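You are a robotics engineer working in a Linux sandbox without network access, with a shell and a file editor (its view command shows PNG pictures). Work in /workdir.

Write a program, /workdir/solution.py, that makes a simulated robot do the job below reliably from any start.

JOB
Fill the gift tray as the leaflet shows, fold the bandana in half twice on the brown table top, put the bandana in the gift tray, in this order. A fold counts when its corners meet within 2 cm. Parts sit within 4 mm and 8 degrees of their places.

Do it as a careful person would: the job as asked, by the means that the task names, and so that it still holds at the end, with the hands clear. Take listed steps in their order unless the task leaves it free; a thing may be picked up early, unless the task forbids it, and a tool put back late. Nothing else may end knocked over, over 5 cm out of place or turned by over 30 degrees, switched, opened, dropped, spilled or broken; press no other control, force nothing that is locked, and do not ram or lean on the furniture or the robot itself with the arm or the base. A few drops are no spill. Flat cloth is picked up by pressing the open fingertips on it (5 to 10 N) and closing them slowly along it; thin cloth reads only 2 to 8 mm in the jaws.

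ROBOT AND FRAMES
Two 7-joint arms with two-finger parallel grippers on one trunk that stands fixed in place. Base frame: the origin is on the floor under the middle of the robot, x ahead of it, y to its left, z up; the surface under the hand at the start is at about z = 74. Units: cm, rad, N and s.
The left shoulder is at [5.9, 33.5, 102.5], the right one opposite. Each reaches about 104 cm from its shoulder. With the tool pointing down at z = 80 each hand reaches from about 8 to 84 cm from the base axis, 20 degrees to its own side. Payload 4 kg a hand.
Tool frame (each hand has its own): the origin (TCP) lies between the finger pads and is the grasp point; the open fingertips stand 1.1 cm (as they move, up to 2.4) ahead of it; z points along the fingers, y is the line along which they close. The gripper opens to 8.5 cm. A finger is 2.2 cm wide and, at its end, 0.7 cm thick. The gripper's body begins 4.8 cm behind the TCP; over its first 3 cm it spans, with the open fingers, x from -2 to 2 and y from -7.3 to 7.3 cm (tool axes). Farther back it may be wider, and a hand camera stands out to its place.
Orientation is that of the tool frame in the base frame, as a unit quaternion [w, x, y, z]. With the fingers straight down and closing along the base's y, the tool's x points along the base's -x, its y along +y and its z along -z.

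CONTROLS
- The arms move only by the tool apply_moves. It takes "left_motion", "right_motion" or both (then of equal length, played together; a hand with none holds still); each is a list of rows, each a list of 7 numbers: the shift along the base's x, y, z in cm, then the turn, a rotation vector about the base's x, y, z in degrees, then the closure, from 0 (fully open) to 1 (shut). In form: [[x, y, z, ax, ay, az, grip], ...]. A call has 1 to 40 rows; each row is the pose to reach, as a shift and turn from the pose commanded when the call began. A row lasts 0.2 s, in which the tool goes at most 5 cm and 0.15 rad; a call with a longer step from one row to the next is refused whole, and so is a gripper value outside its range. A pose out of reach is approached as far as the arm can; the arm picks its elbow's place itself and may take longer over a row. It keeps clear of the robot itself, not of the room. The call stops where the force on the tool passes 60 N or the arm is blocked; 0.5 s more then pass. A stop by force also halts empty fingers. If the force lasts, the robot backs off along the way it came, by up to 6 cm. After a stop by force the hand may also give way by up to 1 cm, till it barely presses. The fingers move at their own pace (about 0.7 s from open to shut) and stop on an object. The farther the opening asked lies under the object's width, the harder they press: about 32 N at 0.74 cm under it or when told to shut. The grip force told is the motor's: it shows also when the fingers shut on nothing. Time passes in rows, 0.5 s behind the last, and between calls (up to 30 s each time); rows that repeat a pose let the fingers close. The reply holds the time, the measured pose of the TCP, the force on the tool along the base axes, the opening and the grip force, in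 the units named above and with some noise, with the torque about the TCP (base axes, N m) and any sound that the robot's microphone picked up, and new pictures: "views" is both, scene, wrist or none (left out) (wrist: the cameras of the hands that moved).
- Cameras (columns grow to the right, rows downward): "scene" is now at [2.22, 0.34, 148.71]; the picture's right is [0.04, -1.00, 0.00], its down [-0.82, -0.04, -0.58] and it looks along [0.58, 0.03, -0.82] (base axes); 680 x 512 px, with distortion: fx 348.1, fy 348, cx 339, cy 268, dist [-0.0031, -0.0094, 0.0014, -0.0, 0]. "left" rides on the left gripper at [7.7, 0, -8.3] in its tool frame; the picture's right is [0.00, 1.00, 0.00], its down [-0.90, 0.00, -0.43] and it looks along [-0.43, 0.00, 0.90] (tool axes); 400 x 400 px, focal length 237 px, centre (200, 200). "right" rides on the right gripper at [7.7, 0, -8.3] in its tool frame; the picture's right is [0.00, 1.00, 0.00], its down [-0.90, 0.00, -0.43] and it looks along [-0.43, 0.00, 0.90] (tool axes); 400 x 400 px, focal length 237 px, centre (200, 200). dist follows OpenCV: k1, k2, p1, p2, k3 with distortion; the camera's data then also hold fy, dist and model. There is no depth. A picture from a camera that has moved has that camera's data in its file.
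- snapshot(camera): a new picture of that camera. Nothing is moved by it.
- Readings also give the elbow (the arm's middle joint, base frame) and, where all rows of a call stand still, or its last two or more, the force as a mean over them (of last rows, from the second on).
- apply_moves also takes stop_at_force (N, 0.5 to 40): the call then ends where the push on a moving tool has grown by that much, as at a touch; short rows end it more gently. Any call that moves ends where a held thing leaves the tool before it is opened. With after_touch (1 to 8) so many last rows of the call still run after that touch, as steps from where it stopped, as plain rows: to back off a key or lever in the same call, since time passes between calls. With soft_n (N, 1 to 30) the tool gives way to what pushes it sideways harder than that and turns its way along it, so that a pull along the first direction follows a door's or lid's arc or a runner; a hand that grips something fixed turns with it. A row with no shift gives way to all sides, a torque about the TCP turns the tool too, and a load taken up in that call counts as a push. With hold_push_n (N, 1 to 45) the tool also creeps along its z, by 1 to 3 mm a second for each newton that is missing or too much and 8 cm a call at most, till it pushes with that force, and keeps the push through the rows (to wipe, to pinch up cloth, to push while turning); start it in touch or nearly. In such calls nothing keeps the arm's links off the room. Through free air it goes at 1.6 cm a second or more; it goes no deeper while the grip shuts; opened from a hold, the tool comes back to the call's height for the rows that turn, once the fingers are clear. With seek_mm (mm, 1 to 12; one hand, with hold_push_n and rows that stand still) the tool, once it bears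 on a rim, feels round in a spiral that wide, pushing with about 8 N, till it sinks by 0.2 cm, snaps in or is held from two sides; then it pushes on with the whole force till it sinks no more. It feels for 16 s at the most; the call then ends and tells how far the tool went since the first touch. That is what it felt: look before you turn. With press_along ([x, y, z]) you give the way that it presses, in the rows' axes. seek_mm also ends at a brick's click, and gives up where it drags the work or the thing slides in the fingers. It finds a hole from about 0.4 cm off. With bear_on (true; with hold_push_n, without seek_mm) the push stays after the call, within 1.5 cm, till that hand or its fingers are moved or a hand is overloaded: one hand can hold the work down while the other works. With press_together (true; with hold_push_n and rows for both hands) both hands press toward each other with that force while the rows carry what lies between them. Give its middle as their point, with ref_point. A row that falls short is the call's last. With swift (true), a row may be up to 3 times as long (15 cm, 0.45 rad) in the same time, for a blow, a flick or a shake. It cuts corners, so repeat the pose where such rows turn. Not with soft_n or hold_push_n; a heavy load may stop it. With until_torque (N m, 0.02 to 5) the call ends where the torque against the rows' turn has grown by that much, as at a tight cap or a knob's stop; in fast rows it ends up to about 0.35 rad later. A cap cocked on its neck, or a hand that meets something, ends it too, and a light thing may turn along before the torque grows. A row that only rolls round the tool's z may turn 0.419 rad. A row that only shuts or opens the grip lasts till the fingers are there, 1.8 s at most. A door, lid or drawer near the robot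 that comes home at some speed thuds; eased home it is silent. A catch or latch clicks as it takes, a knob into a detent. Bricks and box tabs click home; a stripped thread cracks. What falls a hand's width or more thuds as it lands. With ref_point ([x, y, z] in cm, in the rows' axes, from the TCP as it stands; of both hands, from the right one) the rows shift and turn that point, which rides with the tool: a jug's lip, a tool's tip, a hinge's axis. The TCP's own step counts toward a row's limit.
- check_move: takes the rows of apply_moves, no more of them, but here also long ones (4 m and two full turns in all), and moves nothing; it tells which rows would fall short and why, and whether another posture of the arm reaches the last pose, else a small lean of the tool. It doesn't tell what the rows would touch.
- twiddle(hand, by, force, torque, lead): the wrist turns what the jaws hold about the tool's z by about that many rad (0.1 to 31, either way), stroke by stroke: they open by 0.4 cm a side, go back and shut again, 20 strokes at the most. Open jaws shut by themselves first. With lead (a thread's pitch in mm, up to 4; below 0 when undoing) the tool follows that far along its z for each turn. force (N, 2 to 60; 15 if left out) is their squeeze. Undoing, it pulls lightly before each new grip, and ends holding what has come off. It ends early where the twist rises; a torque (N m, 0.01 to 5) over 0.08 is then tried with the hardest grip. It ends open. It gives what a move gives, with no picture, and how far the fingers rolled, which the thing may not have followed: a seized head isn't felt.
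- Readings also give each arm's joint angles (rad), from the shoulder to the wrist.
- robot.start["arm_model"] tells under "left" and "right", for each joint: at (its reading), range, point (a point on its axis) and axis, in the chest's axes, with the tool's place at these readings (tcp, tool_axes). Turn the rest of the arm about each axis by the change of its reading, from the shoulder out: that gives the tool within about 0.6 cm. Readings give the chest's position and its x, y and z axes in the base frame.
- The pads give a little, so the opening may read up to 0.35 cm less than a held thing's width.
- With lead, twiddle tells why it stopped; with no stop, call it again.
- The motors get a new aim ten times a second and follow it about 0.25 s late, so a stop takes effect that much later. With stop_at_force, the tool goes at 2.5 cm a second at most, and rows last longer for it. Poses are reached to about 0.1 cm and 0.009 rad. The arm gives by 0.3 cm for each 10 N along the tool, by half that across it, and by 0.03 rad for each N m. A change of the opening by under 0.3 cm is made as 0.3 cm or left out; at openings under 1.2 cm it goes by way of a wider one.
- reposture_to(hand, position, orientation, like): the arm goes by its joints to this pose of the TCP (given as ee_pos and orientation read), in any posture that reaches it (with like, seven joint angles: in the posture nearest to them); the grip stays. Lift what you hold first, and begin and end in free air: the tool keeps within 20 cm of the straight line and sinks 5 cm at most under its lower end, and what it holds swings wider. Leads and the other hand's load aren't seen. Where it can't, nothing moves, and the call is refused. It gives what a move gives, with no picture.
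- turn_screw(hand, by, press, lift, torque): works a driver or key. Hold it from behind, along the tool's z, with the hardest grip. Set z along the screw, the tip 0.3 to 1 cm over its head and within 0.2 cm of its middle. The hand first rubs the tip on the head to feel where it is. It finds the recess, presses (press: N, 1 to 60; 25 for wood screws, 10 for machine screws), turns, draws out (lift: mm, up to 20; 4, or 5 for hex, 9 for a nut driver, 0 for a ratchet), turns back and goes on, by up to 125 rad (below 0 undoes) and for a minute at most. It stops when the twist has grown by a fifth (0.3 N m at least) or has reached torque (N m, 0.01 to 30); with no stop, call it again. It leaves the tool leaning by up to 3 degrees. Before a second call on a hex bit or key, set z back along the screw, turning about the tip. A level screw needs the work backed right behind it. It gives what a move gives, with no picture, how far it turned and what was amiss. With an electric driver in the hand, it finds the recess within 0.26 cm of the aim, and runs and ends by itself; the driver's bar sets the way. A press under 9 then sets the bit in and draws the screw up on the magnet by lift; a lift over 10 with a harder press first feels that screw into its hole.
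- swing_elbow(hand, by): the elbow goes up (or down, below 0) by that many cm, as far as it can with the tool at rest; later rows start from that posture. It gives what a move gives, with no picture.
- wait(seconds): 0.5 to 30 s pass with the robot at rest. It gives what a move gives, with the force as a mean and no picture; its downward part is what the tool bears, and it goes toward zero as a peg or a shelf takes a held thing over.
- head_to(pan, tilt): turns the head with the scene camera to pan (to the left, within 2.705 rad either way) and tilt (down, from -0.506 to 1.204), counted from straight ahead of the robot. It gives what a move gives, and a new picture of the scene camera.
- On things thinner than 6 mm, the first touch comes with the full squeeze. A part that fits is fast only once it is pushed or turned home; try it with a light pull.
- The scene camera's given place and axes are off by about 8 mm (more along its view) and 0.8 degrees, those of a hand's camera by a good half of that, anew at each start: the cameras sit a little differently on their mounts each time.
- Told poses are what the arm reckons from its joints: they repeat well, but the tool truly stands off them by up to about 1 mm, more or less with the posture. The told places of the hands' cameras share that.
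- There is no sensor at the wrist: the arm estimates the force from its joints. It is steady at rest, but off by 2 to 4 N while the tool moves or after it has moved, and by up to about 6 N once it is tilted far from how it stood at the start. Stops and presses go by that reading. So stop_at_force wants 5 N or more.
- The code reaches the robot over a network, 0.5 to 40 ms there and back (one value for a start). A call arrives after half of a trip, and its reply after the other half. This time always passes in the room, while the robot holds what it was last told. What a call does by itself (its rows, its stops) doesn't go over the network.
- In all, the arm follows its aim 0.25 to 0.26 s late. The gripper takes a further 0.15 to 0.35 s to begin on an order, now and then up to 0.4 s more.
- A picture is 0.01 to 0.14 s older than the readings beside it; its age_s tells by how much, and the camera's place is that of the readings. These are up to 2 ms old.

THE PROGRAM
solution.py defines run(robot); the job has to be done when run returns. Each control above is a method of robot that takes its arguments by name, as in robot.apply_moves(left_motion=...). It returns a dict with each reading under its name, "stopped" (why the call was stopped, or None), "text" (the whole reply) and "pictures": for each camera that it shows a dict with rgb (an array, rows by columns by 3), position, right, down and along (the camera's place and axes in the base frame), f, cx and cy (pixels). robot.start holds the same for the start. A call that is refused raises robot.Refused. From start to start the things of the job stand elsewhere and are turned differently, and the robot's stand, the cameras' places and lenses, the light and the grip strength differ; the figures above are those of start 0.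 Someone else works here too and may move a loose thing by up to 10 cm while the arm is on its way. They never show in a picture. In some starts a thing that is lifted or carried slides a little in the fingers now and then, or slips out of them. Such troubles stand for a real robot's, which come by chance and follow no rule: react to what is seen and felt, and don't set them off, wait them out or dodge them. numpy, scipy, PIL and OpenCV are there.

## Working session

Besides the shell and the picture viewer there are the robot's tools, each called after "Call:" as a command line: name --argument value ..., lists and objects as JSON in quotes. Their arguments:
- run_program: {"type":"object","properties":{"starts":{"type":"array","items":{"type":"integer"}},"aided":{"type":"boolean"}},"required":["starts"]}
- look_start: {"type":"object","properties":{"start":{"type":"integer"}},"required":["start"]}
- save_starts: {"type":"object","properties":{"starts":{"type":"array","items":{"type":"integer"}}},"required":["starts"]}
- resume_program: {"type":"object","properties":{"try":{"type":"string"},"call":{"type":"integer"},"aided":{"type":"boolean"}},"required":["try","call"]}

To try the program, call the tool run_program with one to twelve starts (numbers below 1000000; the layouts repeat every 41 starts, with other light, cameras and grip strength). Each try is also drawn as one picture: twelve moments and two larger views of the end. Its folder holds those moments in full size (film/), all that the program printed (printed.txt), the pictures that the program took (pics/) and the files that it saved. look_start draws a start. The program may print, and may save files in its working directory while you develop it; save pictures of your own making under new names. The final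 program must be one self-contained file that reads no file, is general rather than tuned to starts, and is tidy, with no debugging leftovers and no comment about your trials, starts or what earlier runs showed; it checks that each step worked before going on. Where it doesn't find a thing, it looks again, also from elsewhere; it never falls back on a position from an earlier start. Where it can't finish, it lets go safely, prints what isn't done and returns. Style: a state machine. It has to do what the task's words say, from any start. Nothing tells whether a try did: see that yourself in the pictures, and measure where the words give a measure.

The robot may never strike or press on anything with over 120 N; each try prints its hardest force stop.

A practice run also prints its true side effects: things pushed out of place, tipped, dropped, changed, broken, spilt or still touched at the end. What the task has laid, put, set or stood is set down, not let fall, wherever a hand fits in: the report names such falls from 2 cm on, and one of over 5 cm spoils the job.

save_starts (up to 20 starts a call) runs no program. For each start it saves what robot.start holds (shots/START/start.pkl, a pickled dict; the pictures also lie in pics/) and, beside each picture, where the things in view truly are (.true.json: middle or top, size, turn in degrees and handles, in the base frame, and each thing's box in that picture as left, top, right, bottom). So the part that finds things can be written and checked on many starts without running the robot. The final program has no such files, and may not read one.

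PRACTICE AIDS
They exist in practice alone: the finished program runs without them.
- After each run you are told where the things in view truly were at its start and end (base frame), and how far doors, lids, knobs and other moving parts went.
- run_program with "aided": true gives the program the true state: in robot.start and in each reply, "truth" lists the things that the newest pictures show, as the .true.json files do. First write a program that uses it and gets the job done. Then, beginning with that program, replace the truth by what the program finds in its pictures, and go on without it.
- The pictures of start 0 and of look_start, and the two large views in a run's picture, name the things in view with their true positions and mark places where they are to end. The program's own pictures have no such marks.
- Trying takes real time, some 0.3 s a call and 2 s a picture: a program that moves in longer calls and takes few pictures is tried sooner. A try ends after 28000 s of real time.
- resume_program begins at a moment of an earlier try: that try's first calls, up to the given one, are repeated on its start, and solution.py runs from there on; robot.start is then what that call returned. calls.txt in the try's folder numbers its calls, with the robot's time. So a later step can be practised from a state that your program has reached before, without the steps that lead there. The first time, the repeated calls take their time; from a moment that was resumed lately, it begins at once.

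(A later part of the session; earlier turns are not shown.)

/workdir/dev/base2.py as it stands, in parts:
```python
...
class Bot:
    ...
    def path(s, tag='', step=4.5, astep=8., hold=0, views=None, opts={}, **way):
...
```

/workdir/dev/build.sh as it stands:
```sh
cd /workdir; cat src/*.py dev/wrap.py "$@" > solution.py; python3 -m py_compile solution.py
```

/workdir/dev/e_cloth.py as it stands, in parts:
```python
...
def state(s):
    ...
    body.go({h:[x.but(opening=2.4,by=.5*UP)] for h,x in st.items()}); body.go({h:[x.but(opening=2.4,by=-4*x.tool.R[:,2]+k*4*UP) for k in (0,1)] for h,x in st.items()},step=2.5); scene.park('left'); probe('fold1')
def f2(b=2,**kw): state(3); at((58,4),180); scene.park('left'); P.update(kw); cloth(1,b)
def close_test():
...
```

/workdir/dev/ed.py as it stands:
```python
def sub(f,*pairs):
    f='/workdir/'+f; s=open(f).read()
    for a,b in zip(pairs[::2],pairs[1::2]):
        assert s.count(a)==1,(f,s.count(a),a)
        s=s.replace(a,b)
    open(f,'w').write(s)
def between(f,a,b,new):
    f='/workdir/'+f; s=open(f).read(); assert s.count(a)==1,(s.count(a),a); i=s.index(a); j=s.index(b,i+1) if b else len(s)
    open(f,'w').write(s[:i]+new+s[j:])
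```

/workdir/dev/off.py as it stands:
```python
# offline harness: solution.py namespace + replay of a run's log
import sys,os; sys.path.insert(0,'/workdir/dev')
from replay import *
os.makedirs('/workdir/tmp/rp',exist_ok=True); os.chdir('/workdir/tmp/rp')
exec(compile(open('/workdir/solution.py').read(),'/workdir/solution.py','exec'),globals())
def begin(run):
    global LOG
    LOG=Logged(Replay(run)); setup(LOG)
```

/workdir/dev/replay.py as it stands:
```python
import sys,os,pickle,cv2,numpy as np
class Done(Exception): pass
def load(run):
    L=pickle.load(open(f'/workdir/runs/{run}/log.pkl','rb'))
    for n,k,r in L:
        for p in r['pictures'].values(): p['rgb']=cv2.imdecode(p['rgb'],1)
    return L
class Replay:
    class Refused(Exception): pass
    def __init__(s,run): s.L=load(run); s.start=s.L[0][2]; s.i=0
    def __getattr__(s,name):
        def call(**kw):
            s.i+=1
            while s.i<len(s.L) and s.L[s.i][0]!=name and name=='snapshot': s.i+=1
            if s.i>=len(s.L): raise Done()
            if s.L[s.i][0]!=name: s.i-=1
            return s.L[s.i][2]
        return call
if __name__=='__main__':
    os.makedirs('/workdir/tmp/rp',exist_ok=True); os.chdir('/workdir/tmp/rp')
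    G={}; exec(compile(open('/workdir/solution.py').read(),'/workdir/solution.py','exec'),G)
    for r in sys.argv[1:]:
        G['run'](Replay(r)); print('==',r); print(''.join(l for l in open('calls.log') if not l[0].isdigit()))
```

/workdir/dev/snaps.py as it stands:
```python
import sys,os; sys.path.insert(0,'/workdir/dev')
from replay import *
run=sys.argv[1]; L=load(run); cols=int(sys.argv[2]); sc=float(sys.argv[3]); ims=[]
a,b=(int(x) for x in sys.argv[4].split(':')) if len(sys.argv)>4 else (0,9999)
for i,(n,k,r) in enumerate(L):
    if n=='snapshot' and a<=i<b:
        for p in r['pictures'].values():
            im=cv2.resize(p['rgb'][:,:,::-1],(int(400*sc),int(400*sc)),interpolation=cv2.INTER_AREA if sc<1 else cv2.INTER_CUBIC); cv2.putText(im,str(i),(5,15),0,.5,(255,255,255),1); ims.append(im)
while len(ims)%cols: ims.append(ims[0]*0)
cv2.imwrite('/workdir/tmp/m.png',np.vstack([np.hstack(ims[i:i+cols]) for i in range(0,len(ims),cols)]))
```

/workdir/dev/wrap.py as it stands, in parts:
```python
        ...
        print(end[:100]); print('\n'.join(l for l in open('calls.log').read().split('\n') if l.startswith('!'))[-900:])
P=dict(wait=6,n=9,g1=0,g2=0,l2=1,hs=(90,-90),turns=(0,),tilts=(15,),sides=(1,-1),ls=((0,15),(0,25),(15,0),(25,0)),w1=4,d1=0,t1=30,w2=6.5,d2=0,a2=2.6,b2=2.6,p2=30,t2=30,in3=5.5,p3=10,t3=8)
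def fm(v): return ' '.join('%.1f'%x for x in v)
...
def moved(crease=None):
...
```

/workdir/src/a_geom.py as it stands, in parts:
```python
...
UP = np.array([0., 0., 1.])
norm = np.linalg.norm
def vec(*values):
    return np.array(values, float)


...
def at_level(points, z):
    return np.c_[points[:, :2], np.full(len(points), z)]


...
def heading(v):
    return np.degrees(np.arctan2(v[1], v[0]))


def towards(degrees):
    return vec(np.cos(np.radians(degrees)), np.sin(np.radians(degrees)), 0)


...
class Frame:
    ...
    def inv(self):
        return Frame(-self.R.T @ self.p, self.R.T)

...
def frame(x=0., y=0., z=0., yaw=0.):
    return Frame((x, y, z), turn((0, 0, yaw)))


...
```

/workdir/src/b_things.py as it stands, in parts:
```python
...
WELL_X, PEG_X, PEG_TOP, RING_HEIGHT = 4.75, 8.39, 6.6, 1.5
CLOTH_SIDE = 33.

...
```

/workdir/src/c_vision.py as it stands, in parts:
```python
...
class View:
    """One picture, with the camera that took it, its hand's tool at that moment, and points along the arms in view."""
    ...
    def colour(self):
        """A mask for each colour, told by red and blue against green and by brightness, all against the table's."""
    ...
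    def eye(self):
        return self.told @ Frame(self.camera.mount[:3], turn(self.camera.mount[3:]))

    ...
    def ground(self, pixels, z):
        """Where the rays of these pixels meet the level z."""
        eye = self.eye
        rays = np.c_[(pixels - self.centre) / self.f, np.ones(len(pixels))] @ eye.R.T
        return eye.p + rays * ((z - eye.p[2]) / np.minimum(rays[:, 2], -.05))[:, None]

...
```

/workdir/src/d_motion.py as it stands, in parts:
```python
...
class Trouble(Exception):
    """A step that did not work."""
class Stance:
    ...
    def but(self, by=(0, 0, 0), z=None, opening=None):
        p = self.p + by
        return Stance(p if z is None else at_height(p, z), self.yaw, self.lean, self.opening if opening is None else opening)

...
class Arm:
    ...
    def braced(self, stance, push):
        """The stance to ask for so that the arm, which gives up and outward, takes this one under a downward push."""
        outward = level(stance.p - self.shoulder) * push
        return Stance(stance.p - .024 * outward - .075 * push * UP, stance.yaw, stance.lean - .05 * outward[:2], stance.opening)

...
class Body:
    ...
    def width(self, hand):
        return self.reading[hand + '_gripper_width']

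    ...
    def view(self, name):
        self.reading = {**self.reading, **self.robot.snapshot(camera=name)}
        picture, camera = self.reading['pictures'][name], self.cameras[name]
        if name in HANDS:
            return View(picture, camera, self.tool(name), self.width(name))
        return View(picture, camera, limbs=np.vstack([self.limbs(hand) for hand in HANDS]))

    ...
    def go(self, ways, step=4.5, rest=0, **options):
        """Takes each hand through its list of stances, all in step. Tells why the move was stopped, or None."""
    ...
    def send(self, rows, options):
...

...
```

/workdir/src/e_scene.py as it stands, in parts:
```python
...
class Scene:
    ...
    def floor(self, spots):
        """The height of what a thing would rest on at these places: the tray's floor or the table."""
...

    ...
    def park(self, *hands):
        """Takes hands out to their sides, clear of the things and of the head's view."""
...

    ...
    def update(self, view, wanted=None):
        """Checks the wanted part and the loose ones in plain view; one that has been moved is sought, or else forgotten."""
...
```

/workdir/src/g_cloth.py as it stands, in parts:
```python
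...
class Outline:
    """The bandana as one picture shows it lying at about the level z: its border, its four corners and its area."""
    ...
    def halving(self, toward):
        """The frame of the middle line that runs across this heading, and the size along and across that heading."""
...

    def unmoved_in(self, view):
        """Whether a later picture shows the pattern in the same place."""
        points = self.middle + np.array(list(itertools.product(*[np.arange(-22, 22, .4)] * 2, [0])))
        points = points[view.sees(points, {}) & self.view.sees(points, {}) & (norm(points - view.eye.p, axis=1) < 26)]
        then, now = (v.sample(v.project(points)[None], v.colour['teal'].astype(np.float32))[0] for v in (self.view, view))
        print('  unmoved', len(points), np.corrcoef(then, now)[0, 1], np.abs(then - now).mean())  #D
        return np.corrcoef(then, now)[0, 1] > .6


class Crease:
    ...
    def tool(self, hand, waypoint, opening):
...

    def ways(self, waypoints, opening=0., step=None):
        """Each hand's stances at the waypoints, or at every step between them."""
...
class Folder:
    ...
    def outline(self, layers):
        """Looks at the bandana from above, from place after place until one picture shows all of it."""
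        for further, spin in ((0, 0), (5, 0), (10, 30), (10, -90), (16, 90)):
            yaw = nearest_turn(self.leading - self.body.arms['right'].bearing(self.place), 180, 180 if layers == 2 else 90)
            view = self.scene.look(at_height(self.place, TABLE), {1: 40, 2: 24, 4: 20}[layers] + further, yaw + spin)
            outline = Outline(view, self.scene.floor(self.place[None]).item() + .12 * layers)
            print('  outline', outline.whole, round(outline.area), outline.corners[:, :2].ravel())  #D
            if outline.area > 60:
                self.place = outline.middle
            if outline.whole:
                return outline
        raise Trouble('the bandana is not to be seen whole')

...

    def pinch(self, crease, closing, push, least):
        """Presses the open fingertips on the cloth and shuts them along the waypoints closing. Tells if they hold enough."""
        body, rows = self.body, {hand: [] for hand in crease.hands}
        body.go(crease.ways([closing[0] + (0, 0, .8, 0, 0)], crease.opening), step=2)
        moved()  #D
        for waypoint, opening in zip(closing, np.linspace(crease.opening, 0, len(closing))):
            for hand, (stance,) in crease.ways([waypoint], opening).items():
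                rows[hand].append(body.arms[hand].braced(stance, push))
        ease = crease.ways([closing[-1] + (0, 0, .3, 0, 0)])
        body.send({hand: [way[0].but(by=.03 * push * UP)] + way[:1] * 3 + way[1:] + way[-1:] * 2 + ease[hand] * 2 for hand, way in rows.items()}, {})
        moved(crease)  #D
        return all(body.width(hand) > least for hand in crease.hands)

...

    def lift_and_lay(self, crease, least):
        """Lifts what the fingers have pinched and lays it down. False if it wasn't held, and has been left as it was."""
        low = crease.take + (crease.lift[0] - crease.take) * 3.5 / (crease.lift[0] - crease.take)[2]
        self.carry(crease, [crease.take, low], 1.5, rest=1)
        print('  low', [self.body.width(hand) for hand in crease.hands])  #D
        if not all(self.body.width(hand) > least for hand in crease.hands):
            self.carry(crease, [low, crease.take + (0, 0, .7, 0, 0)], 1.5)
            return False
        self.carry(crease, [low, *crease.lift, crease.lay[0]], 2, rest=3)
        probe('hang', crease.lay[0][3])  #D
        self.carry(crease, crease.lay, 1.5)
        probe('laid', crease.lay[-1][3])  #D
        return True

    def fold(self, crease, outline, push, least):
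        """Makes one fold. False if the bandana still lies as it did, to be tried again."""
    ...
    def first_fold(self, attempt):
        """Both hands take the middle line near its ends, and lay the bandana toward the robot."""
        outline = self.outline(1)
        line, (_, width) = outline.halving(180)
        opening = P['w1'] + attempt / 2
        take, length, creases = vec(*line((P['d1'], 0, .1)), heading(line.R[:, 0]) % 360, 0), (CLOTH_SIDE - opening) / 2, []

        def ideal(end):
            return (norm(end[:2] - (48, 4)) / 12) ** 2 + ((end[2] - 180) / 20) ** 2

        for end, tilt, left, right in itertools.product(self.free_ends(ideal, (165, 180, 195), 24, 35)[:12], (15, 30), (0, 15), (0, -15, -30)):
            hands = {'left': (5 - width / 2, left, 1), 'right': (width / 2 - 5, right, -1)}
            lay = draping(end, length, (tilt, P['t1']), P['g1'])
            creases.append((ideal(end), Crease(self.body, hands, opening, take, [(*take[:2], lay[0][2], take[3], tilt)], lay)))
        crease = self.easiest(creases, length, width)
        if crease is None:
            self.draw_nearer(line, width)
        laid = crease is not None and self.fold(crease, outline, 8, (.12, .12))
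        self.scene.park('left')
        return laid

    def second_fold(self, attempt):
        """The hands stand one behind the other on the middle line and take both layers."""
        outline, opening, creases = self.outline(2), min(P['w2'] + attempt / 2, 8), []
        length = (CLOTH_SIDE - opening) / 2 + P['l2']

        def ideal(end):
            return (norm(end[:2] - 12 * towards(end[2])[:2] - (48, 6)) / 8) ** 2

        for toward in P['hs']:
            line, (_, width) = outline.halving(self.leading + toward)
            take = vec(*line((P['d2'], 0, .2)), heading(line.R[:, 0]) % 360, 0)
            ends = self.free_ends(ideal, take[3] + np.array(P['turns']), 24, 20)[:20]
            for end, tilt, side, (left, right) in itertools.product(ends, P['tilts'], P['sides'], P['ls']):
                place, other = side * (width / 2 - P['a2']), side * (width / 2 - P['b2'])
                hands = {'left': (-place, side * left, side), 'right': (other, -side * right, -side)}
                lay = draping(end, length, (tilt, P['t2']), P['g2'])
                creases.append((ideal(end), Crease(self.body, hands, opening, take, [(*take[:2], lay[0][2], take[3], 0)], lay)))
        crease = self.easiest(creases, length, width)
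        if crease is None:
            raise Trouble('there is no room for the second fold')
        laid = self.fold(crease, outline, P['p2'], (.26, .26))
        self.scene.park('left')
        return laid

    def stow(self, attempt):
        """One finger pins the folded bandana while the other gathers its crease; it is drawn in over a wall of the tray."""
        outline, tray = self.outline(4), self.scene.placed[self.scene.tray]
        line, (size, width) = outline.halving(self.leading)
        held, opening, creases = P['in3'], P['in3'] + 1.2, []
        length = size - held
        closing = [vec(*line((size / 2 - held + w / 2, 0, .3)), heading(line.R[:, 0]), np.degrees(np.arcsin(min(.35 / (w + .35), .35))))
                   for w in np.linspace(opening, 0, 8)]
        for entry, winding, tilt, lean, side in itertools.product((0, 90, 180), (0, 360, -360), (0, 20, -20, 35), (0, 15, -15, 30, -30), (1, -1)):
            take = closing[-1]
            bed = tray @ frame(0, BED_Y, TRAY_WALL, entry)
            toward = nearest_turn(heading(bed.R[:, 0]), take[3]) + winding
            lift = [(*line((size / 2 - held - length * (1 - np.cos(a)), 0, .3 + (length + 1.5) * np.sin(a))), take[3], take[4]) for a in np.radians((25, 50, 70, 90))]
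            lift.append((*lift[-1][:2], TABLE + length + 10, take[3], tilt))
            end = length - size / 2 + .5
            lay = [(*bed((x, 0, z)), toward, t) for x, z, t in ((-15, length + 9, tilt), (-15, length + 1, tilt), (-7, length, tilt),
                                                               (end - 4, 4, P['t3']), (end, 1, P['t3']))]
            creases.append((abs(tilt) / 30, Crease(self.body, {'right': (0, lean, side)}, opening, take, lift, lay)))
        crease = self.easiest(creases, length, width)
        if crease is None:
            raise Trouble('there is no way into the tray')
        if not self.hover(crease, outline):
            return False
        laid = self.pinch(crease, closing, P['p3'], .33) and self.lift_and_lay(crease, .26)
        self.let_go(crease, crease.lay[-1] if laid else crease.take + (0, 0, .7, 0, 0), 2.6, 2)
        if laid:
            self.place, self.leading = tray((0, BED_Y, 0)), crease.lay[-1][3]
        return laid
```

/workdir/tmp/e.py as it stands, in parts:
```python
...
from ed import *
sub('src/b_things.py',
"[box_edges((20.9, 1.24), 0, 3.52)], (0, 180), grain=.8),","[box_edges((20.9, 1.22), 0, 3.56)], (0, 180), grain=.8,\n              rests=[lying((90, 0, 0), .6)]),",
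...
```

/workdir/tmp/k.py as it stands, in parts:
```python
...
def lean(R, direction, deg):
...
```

View /workdir/tmp/m.png

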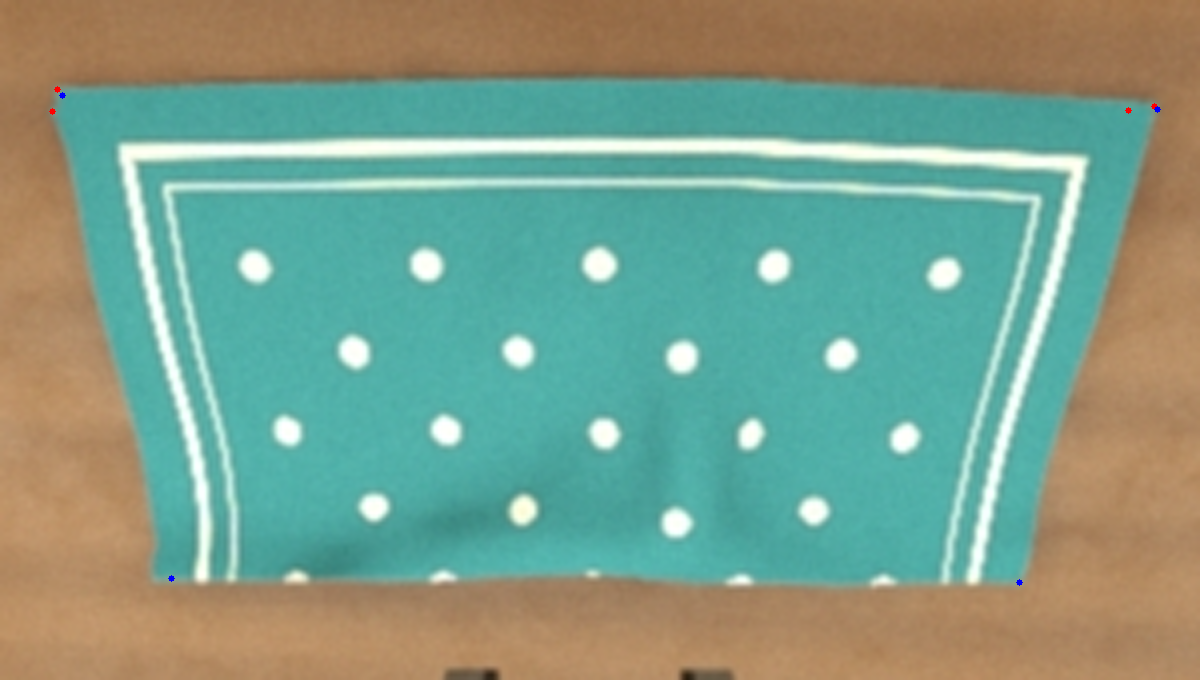

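```bash
cd /workdir; cat > tmp/t1.py <<'EOF'
exec(open('/workdir/dev/off.py').read())
def dots(view,z):
    cloth=view.cloth(); white=cloth&~view.colour['teal']
    n,lab,st,cen=cv2.connectedComponentsWithStats(white.astype(np.uint8))
    out=[]
    for k in range(1,n):
        x,y,w,h,a=st[k]; c=view.ground(np.array([[x-.5,y-.5],[x+w-.5,y+h-.5]]),z); s=np.abs((c[1]-c[0])@view.eye.R[:,0]),norm(c[1]-c[0])
        out.append((*view.ground(cen[k][None],z)[0,:2],a,*s))
    return np.array(out),white
begin('046_start3'); state(3)
ims=[]
for run,i,z,toward in (('046_start3',None,74.12,180),('073_start3',None,74.45,180)):
    L=load(run); i=[k for k,(n,kw,r) in enumerate(L) if n=='snapshot' and 'right' in r['pictures']]
    for k in i:
        body.reading=[r for n,kw,r in L[:k] if 'right_ee_pos' in r][-1]
        v=View(L[k][2]['pictures']['right'],body.cameras['right'],body.tool('right'),body.width('right')); o=Outline(v,z)
        if o.whole: break
    line,size=o.halving(toward); d,white=dots(v,z); q=line.inv(at_level(d,z))[:,:2]; print(size)
    print(np.c_[q,d[:,2:]][np.lexsort((q[:,1],np.round(q[:,0]/2.6+.0)))])
    ims+= [L[k][2]['pictures']['right']['rgb'][:,:,::-1],cv2.cvtColor(white.astype(np.uint8)*255,cv2.COLOR_GRAY2BGR)]
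cv2.imwrite('/workdir/tmp/m.png',np.hstack(ims))
EOF
python3 tmp/t1.py | tr -s ' ' | paste - - - -
```

```text
[32.42 31.67]	[[ -16.21 -0.15 215. 13.61 35.76]	 [ -11.8 -13.81 10. 1.36 1.4 ]	 [ -13.29 -13.72 7. 0.63 0.78]
 [ -13.48 -12.61 3. 0.25 0.54]	 [ -13.47 -11.47 3. 0.25 0.55]	 [ -13.48 -10.23 4. 0.28 0.72]	 [ -13.49 -8.96 3. 0.26 0.57]
 [ -13.49 -7.75 3. 0.26 0.58]	 [ -13.54 -6.17 5. 0.3 0.94]	 [ -13.55 -4.82 2. 0.24 0.44]	 [ -13.5 -3.81 3. 0.27 0.62]
 [ -13.51 -2.41 4. 0.29 0.81]	 [ -13.59 -0.51 4. 0.29 0.83]	 [ -13.6 0.96 3. 0.28 0.66]	 [ -13.54 1.96 1. 0.24 0.31]
 [ -13.5 3.18 3. 0.28 0.68]	 [ -13.53 4.83 3. 0.28 0.69]	 [ -13.49 6.09 1. 0.24 0.33]	 [ -13.42 7.16 1. 0.24 0.33]
 [ -13.38 8.46 1. 0.24 0.34]	 [ -13.33 9.68 2. 0.27 0.53]	 [ -13.29 11.03 2. 0.27 0.54]	 [ -13.25 12.4 2. 0.27 0.55]
 [ -11.03 -11.37 33. 1.26 1.69]	 [ -11.09 -5.76 29. 1.3 1.68]	 [ -11.06 -0.1 24. 1.14 1.65]	 [ -11.06 5.54 24. 1.4 1.92]
 [ -10.83 11.07 19. 1.21 1.7 ]	 [ -10.38 13.44 5. 1.15 1.2 ]	 [ -10.36 16.27 10. 2.33 2.38]	 [ -6.93 -13.6 58. 6.98 7.06]
 [ -8.18 -8.41 33. 1.43 1.85]	 [ -8.17 -2.81 29. 1.29 1.83]	 [ -8.44 2.66 24. 1.33 1.81]	 [ -8.15 7.95 21. 1.16 1.77]
 [ -7.15 12.96 1. 0.23 0.34]	 [ -8.42 13.2 2. 0.46 0.53]	 [ -6.73 15.75 5. 1.14 1.19]	 [ -8.25 16.01 6. 1.38 1.43]
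 [ -5.4 -11.03 33. 1.35 1.75]	 [ -5.41 -5.43 32. 1.41 1.87]	 [ -5.42 0.19 30. 1.26 1.72]	 [ -5.56 5.01 20. 1.09 1.52]
 [ -5.38 10.3 22. 1.12 1.61]	 [ -5.79 12.73 3. 0.67 0.72]	 [ -2.47 -8.18 35. 1.33 1.76]	 [ -2.49 -2.62 31. 1.39 1.89]
 [ -2.77 2.69 27. 1.24 1.73]	 [ -2.54 7.44 24. 1.27 1.82]	 [ -3.23 12.5 6. 1.3 1.35]	 [ -1.36 15.55 46. 8.95 9.16]
 [ -0.55 -13.51 39. 4.76 4.85]	 [ 0.34 -11.17 37. 1.25 1.65]	 [ 0.3 -5.59 33. 1.12 1.64]	 [ 0.22 -0.04 27. 1.17 1.63]
 [ 0.23 5.05 20. 1.01 1.45]	 [ 0.29 10.44 22. 1.25 1.85]	 [ -0.53 12.72 3. 0.64 0.7 ]	 [ 3.3 -13.51 14. 2.39 2.42]
 [ 3.16 -8.36 33. 1.05 1.54]	 [ 1.49 -3.54 2304. 34.02 46.29]	 [ 3.15 -2.83 32. 1.09 1.65]	 [ 2.99 2.48 26. 1.14 1.64]
 [ 3.09 7.79 25. 1.19 1.61]	 [ 2.45 12.93 11. 2.3 2.35]	 [ 6.14 -13.2 23. 2.51 2.54]	 [ 5.94 -10.81 35. 1.16 1.57]
 [ 5.93 -5.28 31. 1.21 1.69]	 [ 5.74 -0.15 29. 1.08 1.55]	 [ 5.92 4.77 26. 1.11 1.64]	 [ 5.84 10.27 20. 0.96 1.47]
 [ 5.19 12.7 3. 0.61 0.66]	 [ 5.9 15.38 6. 1.24 1.29]	 [ 4.2 15.63 8. 1.68 1.73]	 [ 8.98 -12.85 16. 1.47 1.51]
 [ 8.62 -7.72 36. 1.14 1.59]	 [ 8.59 -2.21 28. 1.02 1.47]	 [ 8.68 1.85 21. 1.06 1.43]	 [ 8.59 7.19 26. 1.09 1.66]
 [ 8.98 12.26 8. 1.59 1.63]	 [ 6.84 12.48 3. 0.6 0.65]	 [ 11.54 -10.39 39. 1.07 1.49]	 [ 11.5 -4.89 34. 0.94 1.49]
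 [ 11.63 0.05 31. 1.17 1.6 ]	 [ 11.54 4.52 28. 1.02 1.56]	 [ 11.46 9.93 23. 1.08 1.53]	 [ 11.29 12.26 9. 1.76 1.8 ]
 [ 11.59 15.21 48. 9.2 9.38]	 [ 12.88 -12.61 48. 3.57 3.96]	 [ 13.96 -9.58 12. 0.18 1.37]	 [ 13.95 -6.99 12. 0.19 1.43]
 [ 13.89 -4.38 7. 0.05 1.15]	 [ 14.15 -0.5 16. 0.14 2.1 ]	 [ 14.03 1.22 2. 0.14 0.39]	 [ 13.97 3.51 7. 0.05 1.31]
 [ 13.91 5.78 5. 0.09 0.97]	 [ 13.86 8.44 6. 0.07 1.21]	 [ 13.74 11.87 13. 0.6 2.02]]	[16.31 32.75]
[[ -3.22 -11.34 54. 0.87 1.43]	 [ -3.31 -5.73 58. 1.09 1.57]	 [ -3.37 -0.08 61. 1.17 1.63]	 [ -3.46 0.94 3010. 35.91 39.43]
 [ -3.37 5.63 57. 1.26 1.7 ]	 [ -3.17 11.2 53. 1.22 1.67]	 [ -0.45 -8.37 52. 0.97 1.46]	 [ -0.5 -2.8 51. 1.05 1.51]
 [ -0.37 2.76 53. 1.27 1.77]	 [ -0.49 8.14 50. 1.2 1.62]	 [ 2.37 -11.04 44. 0.96 1.52]	 [ 2.33 -5.42 49. 1.05 1.57]
 [ 2.37 0.14 51. 1.13 1.74]	 [ 2.35 5.28 41. 1.06 1.47]	 [ 2.43 10.71 46. 1.27 1.63]	 [ 5.25 -8.27 43. 0.9 1.55]
 [ 5.34 -2.82 46. 1.13 1.7 ]	 [ 5.78 2.81 49. 1.22 1.77]	 [ 5.23 7.81 43. 1.13 1.58]	 [ 8.24 -16.62 1. 0.12 0.21]
 [ 8.18 -11.3 36. 4.16 4.22]	 [ 8.1 -4.37 70. 9.38 9.39]	 [ 8.05 1.53 12. 1.82 1.83]	 [ 8.16 5.13 39. 5.01 5.02]]
```

View /workdir/tmp/m.png

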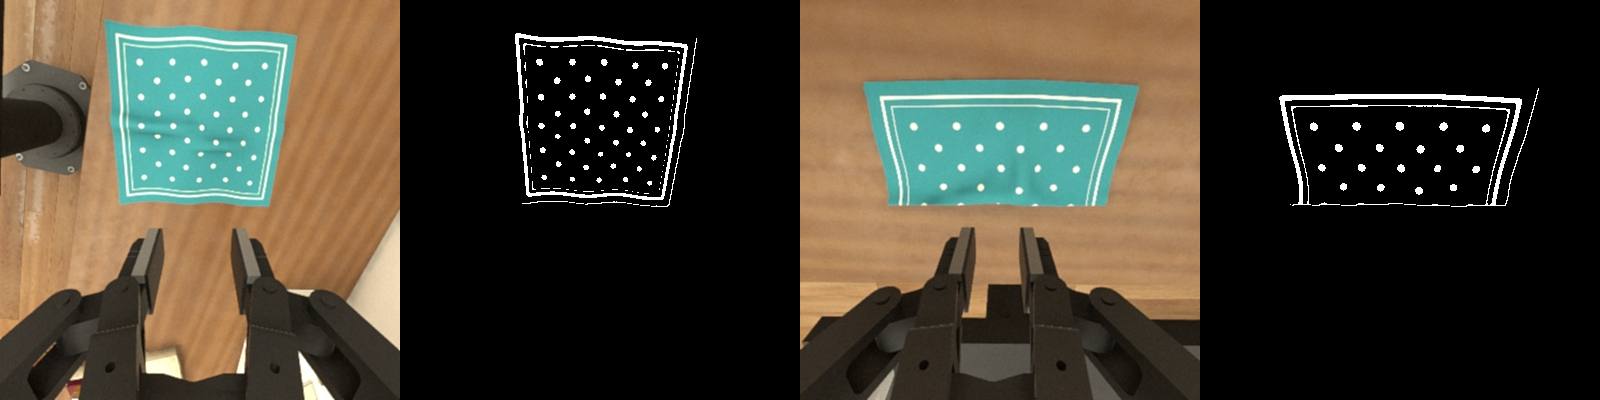

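```bash
cd /workdir; cat > tmp/p1.py <<'EOF'
import sys; sys.path.insert(0,'/workdir/dev')
from ed import *
sub('src/b_things.py',"CLOTH_SIDE = 33.","CLOTH_SIDE, DOT_PITCH = 33., 2.82")
sub('src/g_cloth.py',"    def unmoved_in(self, view):",'''    def dots(self):
        """The middles of the pattern's white dots."""
        view = self.view
        _, _, blobs, middles = cv2.connectedComponentsWithStats((view.cloth() & ~view.colour['teal']).astype(np.uint8))
        points = view.ground(middles, self.z)
        across, down = (norm(view.ground(middles + step, self.z) - points, axis=1) for step in np.eye(2))
        area = blobs[:, cv2.CC_STAT_AREA] * across * down
        return points[(area > .55) & (area < 2) & (blobs[:, cv2.CC_STAT_AREA] > .55 * blobs[:, 2:4].max(1) ** 2)]

    def middle_line(self, toward):
        """As halving, but by the dots, which tell the cloth's own middle whatever its wrinkles."""
        line, size = self.halving(toward)
        along, across, _ = line.inv(self.dots()).T
        offset = along - DOT_PITCH * np.round(along / DOT_PITCH)
        near = (np.abs(along) < 2.4 * DOT_PITCH) & (np.abs(offset) < 1)
        if near.sum() < 7:
            raise Trouble('the pattern of the bandana is not to be made out')
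        slope, shift = np.polyfit(across[near], offset[near], 1)
        print('  dots', near.sum(), round(slope, 3), round(shift, 2), size)  #D
        return line @ frame(shift, 0, 0, -np.degrees(slope)), size

    def unmoved_in(self, view):''')
between('src/g_cloth.py','    def pinch(self','    def lift_and_lay(','''    def pinch(self, crease, closing, pushes, least):
        """Presses the open fingertips on the cloth and shuts them along the waypoints closing, hand after hand.

        Tells whether they hold enough."""
        body, rows = self.body, {hand: [] for hand in crease.hands}
        body.go(crease.ways([closing[0] + (0, 0, .8, 0, 0)], crease.opening), step=2)
        moved()  #D
        for turn_, (hand, push) in enumerate(pushes.items()):
            way = [crease.ways([waypoint], opening)[hand][0] for waypoint, opening in zip(closing, np.linspace(crease.opening, 0, len(closing)))]
            pressing = [body.arms[hand].braced(stance, push) for stance in way]
            before, after = (len(way) * n if P['turns2'] else 0 for n in (turn_, len(pushes) - 1 - turn_))
            rows[hand] = ([pressing[0].but(by=.03 * push * UP)] + pressing[:1] * (2 + before) + pressing + pressing[-1:]
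                          + [way[-1].but(by=.3 * UP)] * (2 + after))
        body.send(rows, {})
        moved(crease)  #D
        return all(body.width(hand) > least for hand in crease.hands)

    def let_go(self, crease, waypoint, opening, onward=0.):
        """Opens the fingers, and draws them off the crease the way that they lean."""
        tilt = np.radians(waypoint[4])
        lifted = waypoint + (0, 0, opening / 2 * abs(np.sin(tilt)), 0, 0)
        off = lifted + np.r_[(4 * np.sin(tilt) + onward) * towards(waypoint[3])[:2], 4 * np.cos(tilt), 0, 0]
        self.body.go(crease.ways([lifted], opening))
        self.body.go(crease.ways([off, off + (0, 0, 8, 0, -waypoint[4])], opening), step=2.5)

''')
sub('src/g_cloth.py',"line, (_, width) = outline.halving(180)","line, (_, width) = outline.middle_line(180)",
"line, (_, width) = outline.halving(self.leading + toward)","line, (_, width) = outline.middle_line(self.leading + toward)",
"self.fold(crease, outline, 8, (.12, .12))","self.fold(crease, outline, {'left': 8, 'right': 8}, (.12, .12))",
"self.fold(crease, outline, P['p2'], (.26, .26))","self.fold(crease, outline, P['p2'], (.26, .26))",
"self.pinch(crease, closing, P['p3'], .33)","self.pinch(crease, closing, {'right': P['p3']}, .33)",
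"Outline(view, self.scene.floor(self.place[None]).item() + .12 * layers)","Outline(view, self.scene.floor(self.place[None]).item() + {1: .12, 2: .4, 4: .6}[layers])",
"take = vec(*line((P['d2'], 0, .2)), heading(line.R[:, 0]) % 360, 0)","take = vec(*line((P['d2'], 0, .2)), heading(line.R[:, 0]) % 360 + P['k2'], 0)",
"(48, 6)) / 8) ** 2","(53, 17)) / 8) ** 2")
sub('dev/wrap.py',"hs=(90,-90),turns=(0,),tilts=(15,),sides=(1,-1),ls=((0,15),(0,25),(15,0),(25,0)),","hs=(90,),turns=(0,),tilts=(15,30),sides=(-1,),ls=((0,20),(-10,30),(-20,40)),turns2=True,k2=0,","p2=30","p2=dict(left=25,right=10)","d2=0","d2=-.5","a2=2.6,b2=2.6","a2=3.5,b2=2.2")
sub('dev/e_cloth.py',"scene.park('left'); P.update(kw); cloth(1,b)","scene.park('left'); body.can_go_together=lambda w:True; P.update(kw); cloth(1,b)")
EOF
python3 tmp/p1.py; sh dev/build.sh dev/e_cloth.py; printf 'f2(k2=1)\nf2(k2=1,p2=dict(right=10,left=25))\n' > tmp/queue.txt
```

```text
(no output)
```

Call:
resume_program --try "046_start3" --call 221 --aided true

```text
start 3: the program ran to its end; ended at 449 s after 20 calls; force stops 0; side effects: none; picture: runs/074_start3/film.png
truly, at the start (base frame, cm): gift tray middle [53.8, -55.0, 75.5], turned 113.0 degrees; divider bar middle [66.0, -17.8, 75.8], turned -89.0 degrees; velvet insert middle [73.2, -14.7, 77.3], turned 86.0 degrees; yellow miniature middle [43.3, -34.6, 76.5], turned -137.0 degrees; green miniature middle [50.1, -20.1, 76.5], turned -103.0 degrees; blue miniature middle [50.8, -27.3, 76.5], turned -113.0 degrees; pink miniature middle [54.1, -16.8, 76.5], turned 137.0 degrees; hand cream pot middle [56.7, -23.3, 75.6], turned 67.0 degrees; gold scarf ring middle [56.0, -31.5, 74.7], turned -102.0 degrees; silver scarf ring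 middle [60.9, -17.7, 74.7], turned 17.0 degrees; bandana middle [53.4, 17.0, 74.2], its own corners [[33.7, 28.6, 74.2], [41.2, -2.3, 74.1], [73.1, 4.5, 74.3], [65.8, 36.7, 74.1]], 94% lying open; brown table top top [70.5, -13.0, 74.0], turned -90.0 degrees; gift tray top [57.3, -53.5, 74.4], turned 113.0 degrees
truly, at the end (base frame, cm): gift tray middle [53.5, -55.5, 75.5], turned 113.0 degrees; divider bar middle [47.3, -58.1, 76.2], turned -67.0 degrees; velvet insert middle [43.5, -59.6, 77.7], turned 113.0 degrees; yellow miniature middle [46.6, -67.2, 79.1], turned 113.0 degrees; green miniature middle [45.4, -64.3, 79.1], turned 112.0 degrees; blue miniature middle [44.3, -61.5, 79.1], turned 113.0 degrees; pink miniature middle [43.1, -58.5, 79.1], turned 113.0 degrees; hand cream pot middle [41.6, -55.2, 78.2], turned 121.0 degrees; gold scarf ring middle [40.3, -51.9, 78.9], turned -102.0 degrees; silver scarf ring middle [40.3, -52.0, 80.4], turned 15.0 degrees; bandana middle [52.5, 14.6, 74.7], its own corners [[55.5, 25.1, 74.1], [52.8, 21.9, 74.1], [60.8, 22.7, 74.1], [60.3, 22.1, 74.3]], 28% lying open; brown table top top [70.5, -13.0, 74.0], turned -90.0 degrees; gift tray top [57.0, -54.0, 74.4], turned 113.0 degrees
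ok
! job f2(k2=1)
! crease 3.6 [ 4.68  0.   -1.  ] [-5.98 20.    1.  ] [ 57.74   4.47 271.21] [ 54.     8.   271.21]
! pinch at -16.4 16.8 17.4 -15.9 in 2.1 1.8 2.3 2.4 tilt -0.22 w 0.83 0.36
! hang 8.6 al 1.1 -1.8 -1.7 2.5 sd 1.5 4.1 -2.6 -3.0 z -0.6 -0.6 -0.5 1.8 top 92.6 0.83 0.36
! laid 8.0 al 2.1 -0.9 -0.2 -0.9 sd 1.9 4.5 -3.5 -2.9 top 78.2 0.83 0.36
! second_fold 8.0 al 2.2 -1.0 -0.3 -0.9 sd 1.8 4.6 -3.4 -2.9 top 76.9
```

Call:
resume_program --try "046_start3" --call 221 --aided true

```text
start 3: the program ran to its end; ended at 450 s after 20 calls; force stops 0; side effects: none; picture: runs/075_start3/film.png
truly, at the start (base frame, cm): gift tray middle [53.8, -55.0, 75.5], turned 113.0 degrees; divider bar middle [66.0, -17.8, 75.8], turned -89.0 degrees; velvet insert middle [73.2, -14.7, 77.3], turned 86.0 degrees; yellow miniature middle [43.3, -34.6, 76.5], turned -137.0 degrees; green miniature middle [50.1, -20.1, 76.5], turned -103.0 degrees; blue miniature middle [50.8, -27.3, 76.5], turned -113.0 degrees; pink miniature middle [54.1, -16.8, 76.5], turned 137.0 degrees; hand cream pot middle [56.7, -23.3, 75.6], turned 67.0 degrees; gold scarf ring middle [56.0, -31.5, 74.7], turned -102.0 degrees; silver scarf ring middle [60.9, -17.7, 74.7], turned 17.0 degrees; bandana middle [53.4, 17.0, 74.2], its own corners [[33.7, 28.6, 74.2], [41.2, -2.3, 74.1], [73.1, 4.5, 74.3], [65.8, 36.7, 74.1]], 94% lying open; brown table top top [70.5, -13.0, 74.0], turned -90.0 degrees; gift tray top [57.3, -53.5, 74.4], turned 113.0 degrees
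truly, at the end (base frame, cm): gift tray middle [53.5, -55.5, 75.5], turned 113.0 degrees; divider bar middle [47.3, -58.1, 76.2], turned -67.0 degrees; velvet insert middle [43.5, -59.6, 77.7], turned 113.0 degrees; bandana middle [54.6, 13.6, 74.4], its own corners [[61.4, 23.3, 74.1], [62.3, 21.5, 74.2], [62.6, 21.2, 74.1], [62.5, 21.9, 74.5]], 26% lying open; brown table top top [70.5, -13.0, 74.0], turned -90.0 degrees; gift tray top [57.0, -54.0, 74.4], turned 113.0 degrees
ok
! job f2(k2=1,p2=dict(right=10,left=25))
! crease 3.6 [ 4.67  0.   -1.  ] [-5.97 20.    1.  ] [ 57.74   4.44 271.18] [ 54.     8.   271.18]
! pinch at -16.4 16.8 17.4 -16.0 in 1.4 2.9 3.4 2.3 tilt 0.16 w 0.31 0.47
! hang 3.0 al 1.0 -0.8 -1.4 1.3 sd 0.7 -0.1 -0.0 -0.6 z -0.9 0.1 -0.1 1.0 top 92.5 0.31 0.36
! laid 2.4 al 1.3 -0.4 -0.8 -0.2 sd 0.8 -0.1 -0.4 -0.3 top 77.5 0.31 0.36
! second_fold 2.4 al 1.3 -0.5 -0.8 -0.1 sd 0.8 -0.1 -0.4 -0.3 top 75.9
```

```bash
cd /workdir; python3 dev/snaps.py 074_start3 6 .8; cp tmp/m.png tmp/m1.png; python3 dev/snaps.py 075_start3 6 .8; python3 -c "
import cv2,numpy as np; a,b=cv2.imread('tmp/m1.png'),cv2.imread('tmp/m.png'); cv2.imwrite('tmp/m.png',np.vstack([a[:320],b[:320]])[:,640:]); print(a.shape)"; ls runs/074_start3/film
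```

```text
(640, 1920, 3)
00_393s.png
01_393s.png
02_415s.png
03_415s.png
04_415s.png
05_415s.png
06_436s.png
07_436s.png
08_436s.png
09_436s.png
10_449s.png
11_449s.png
```

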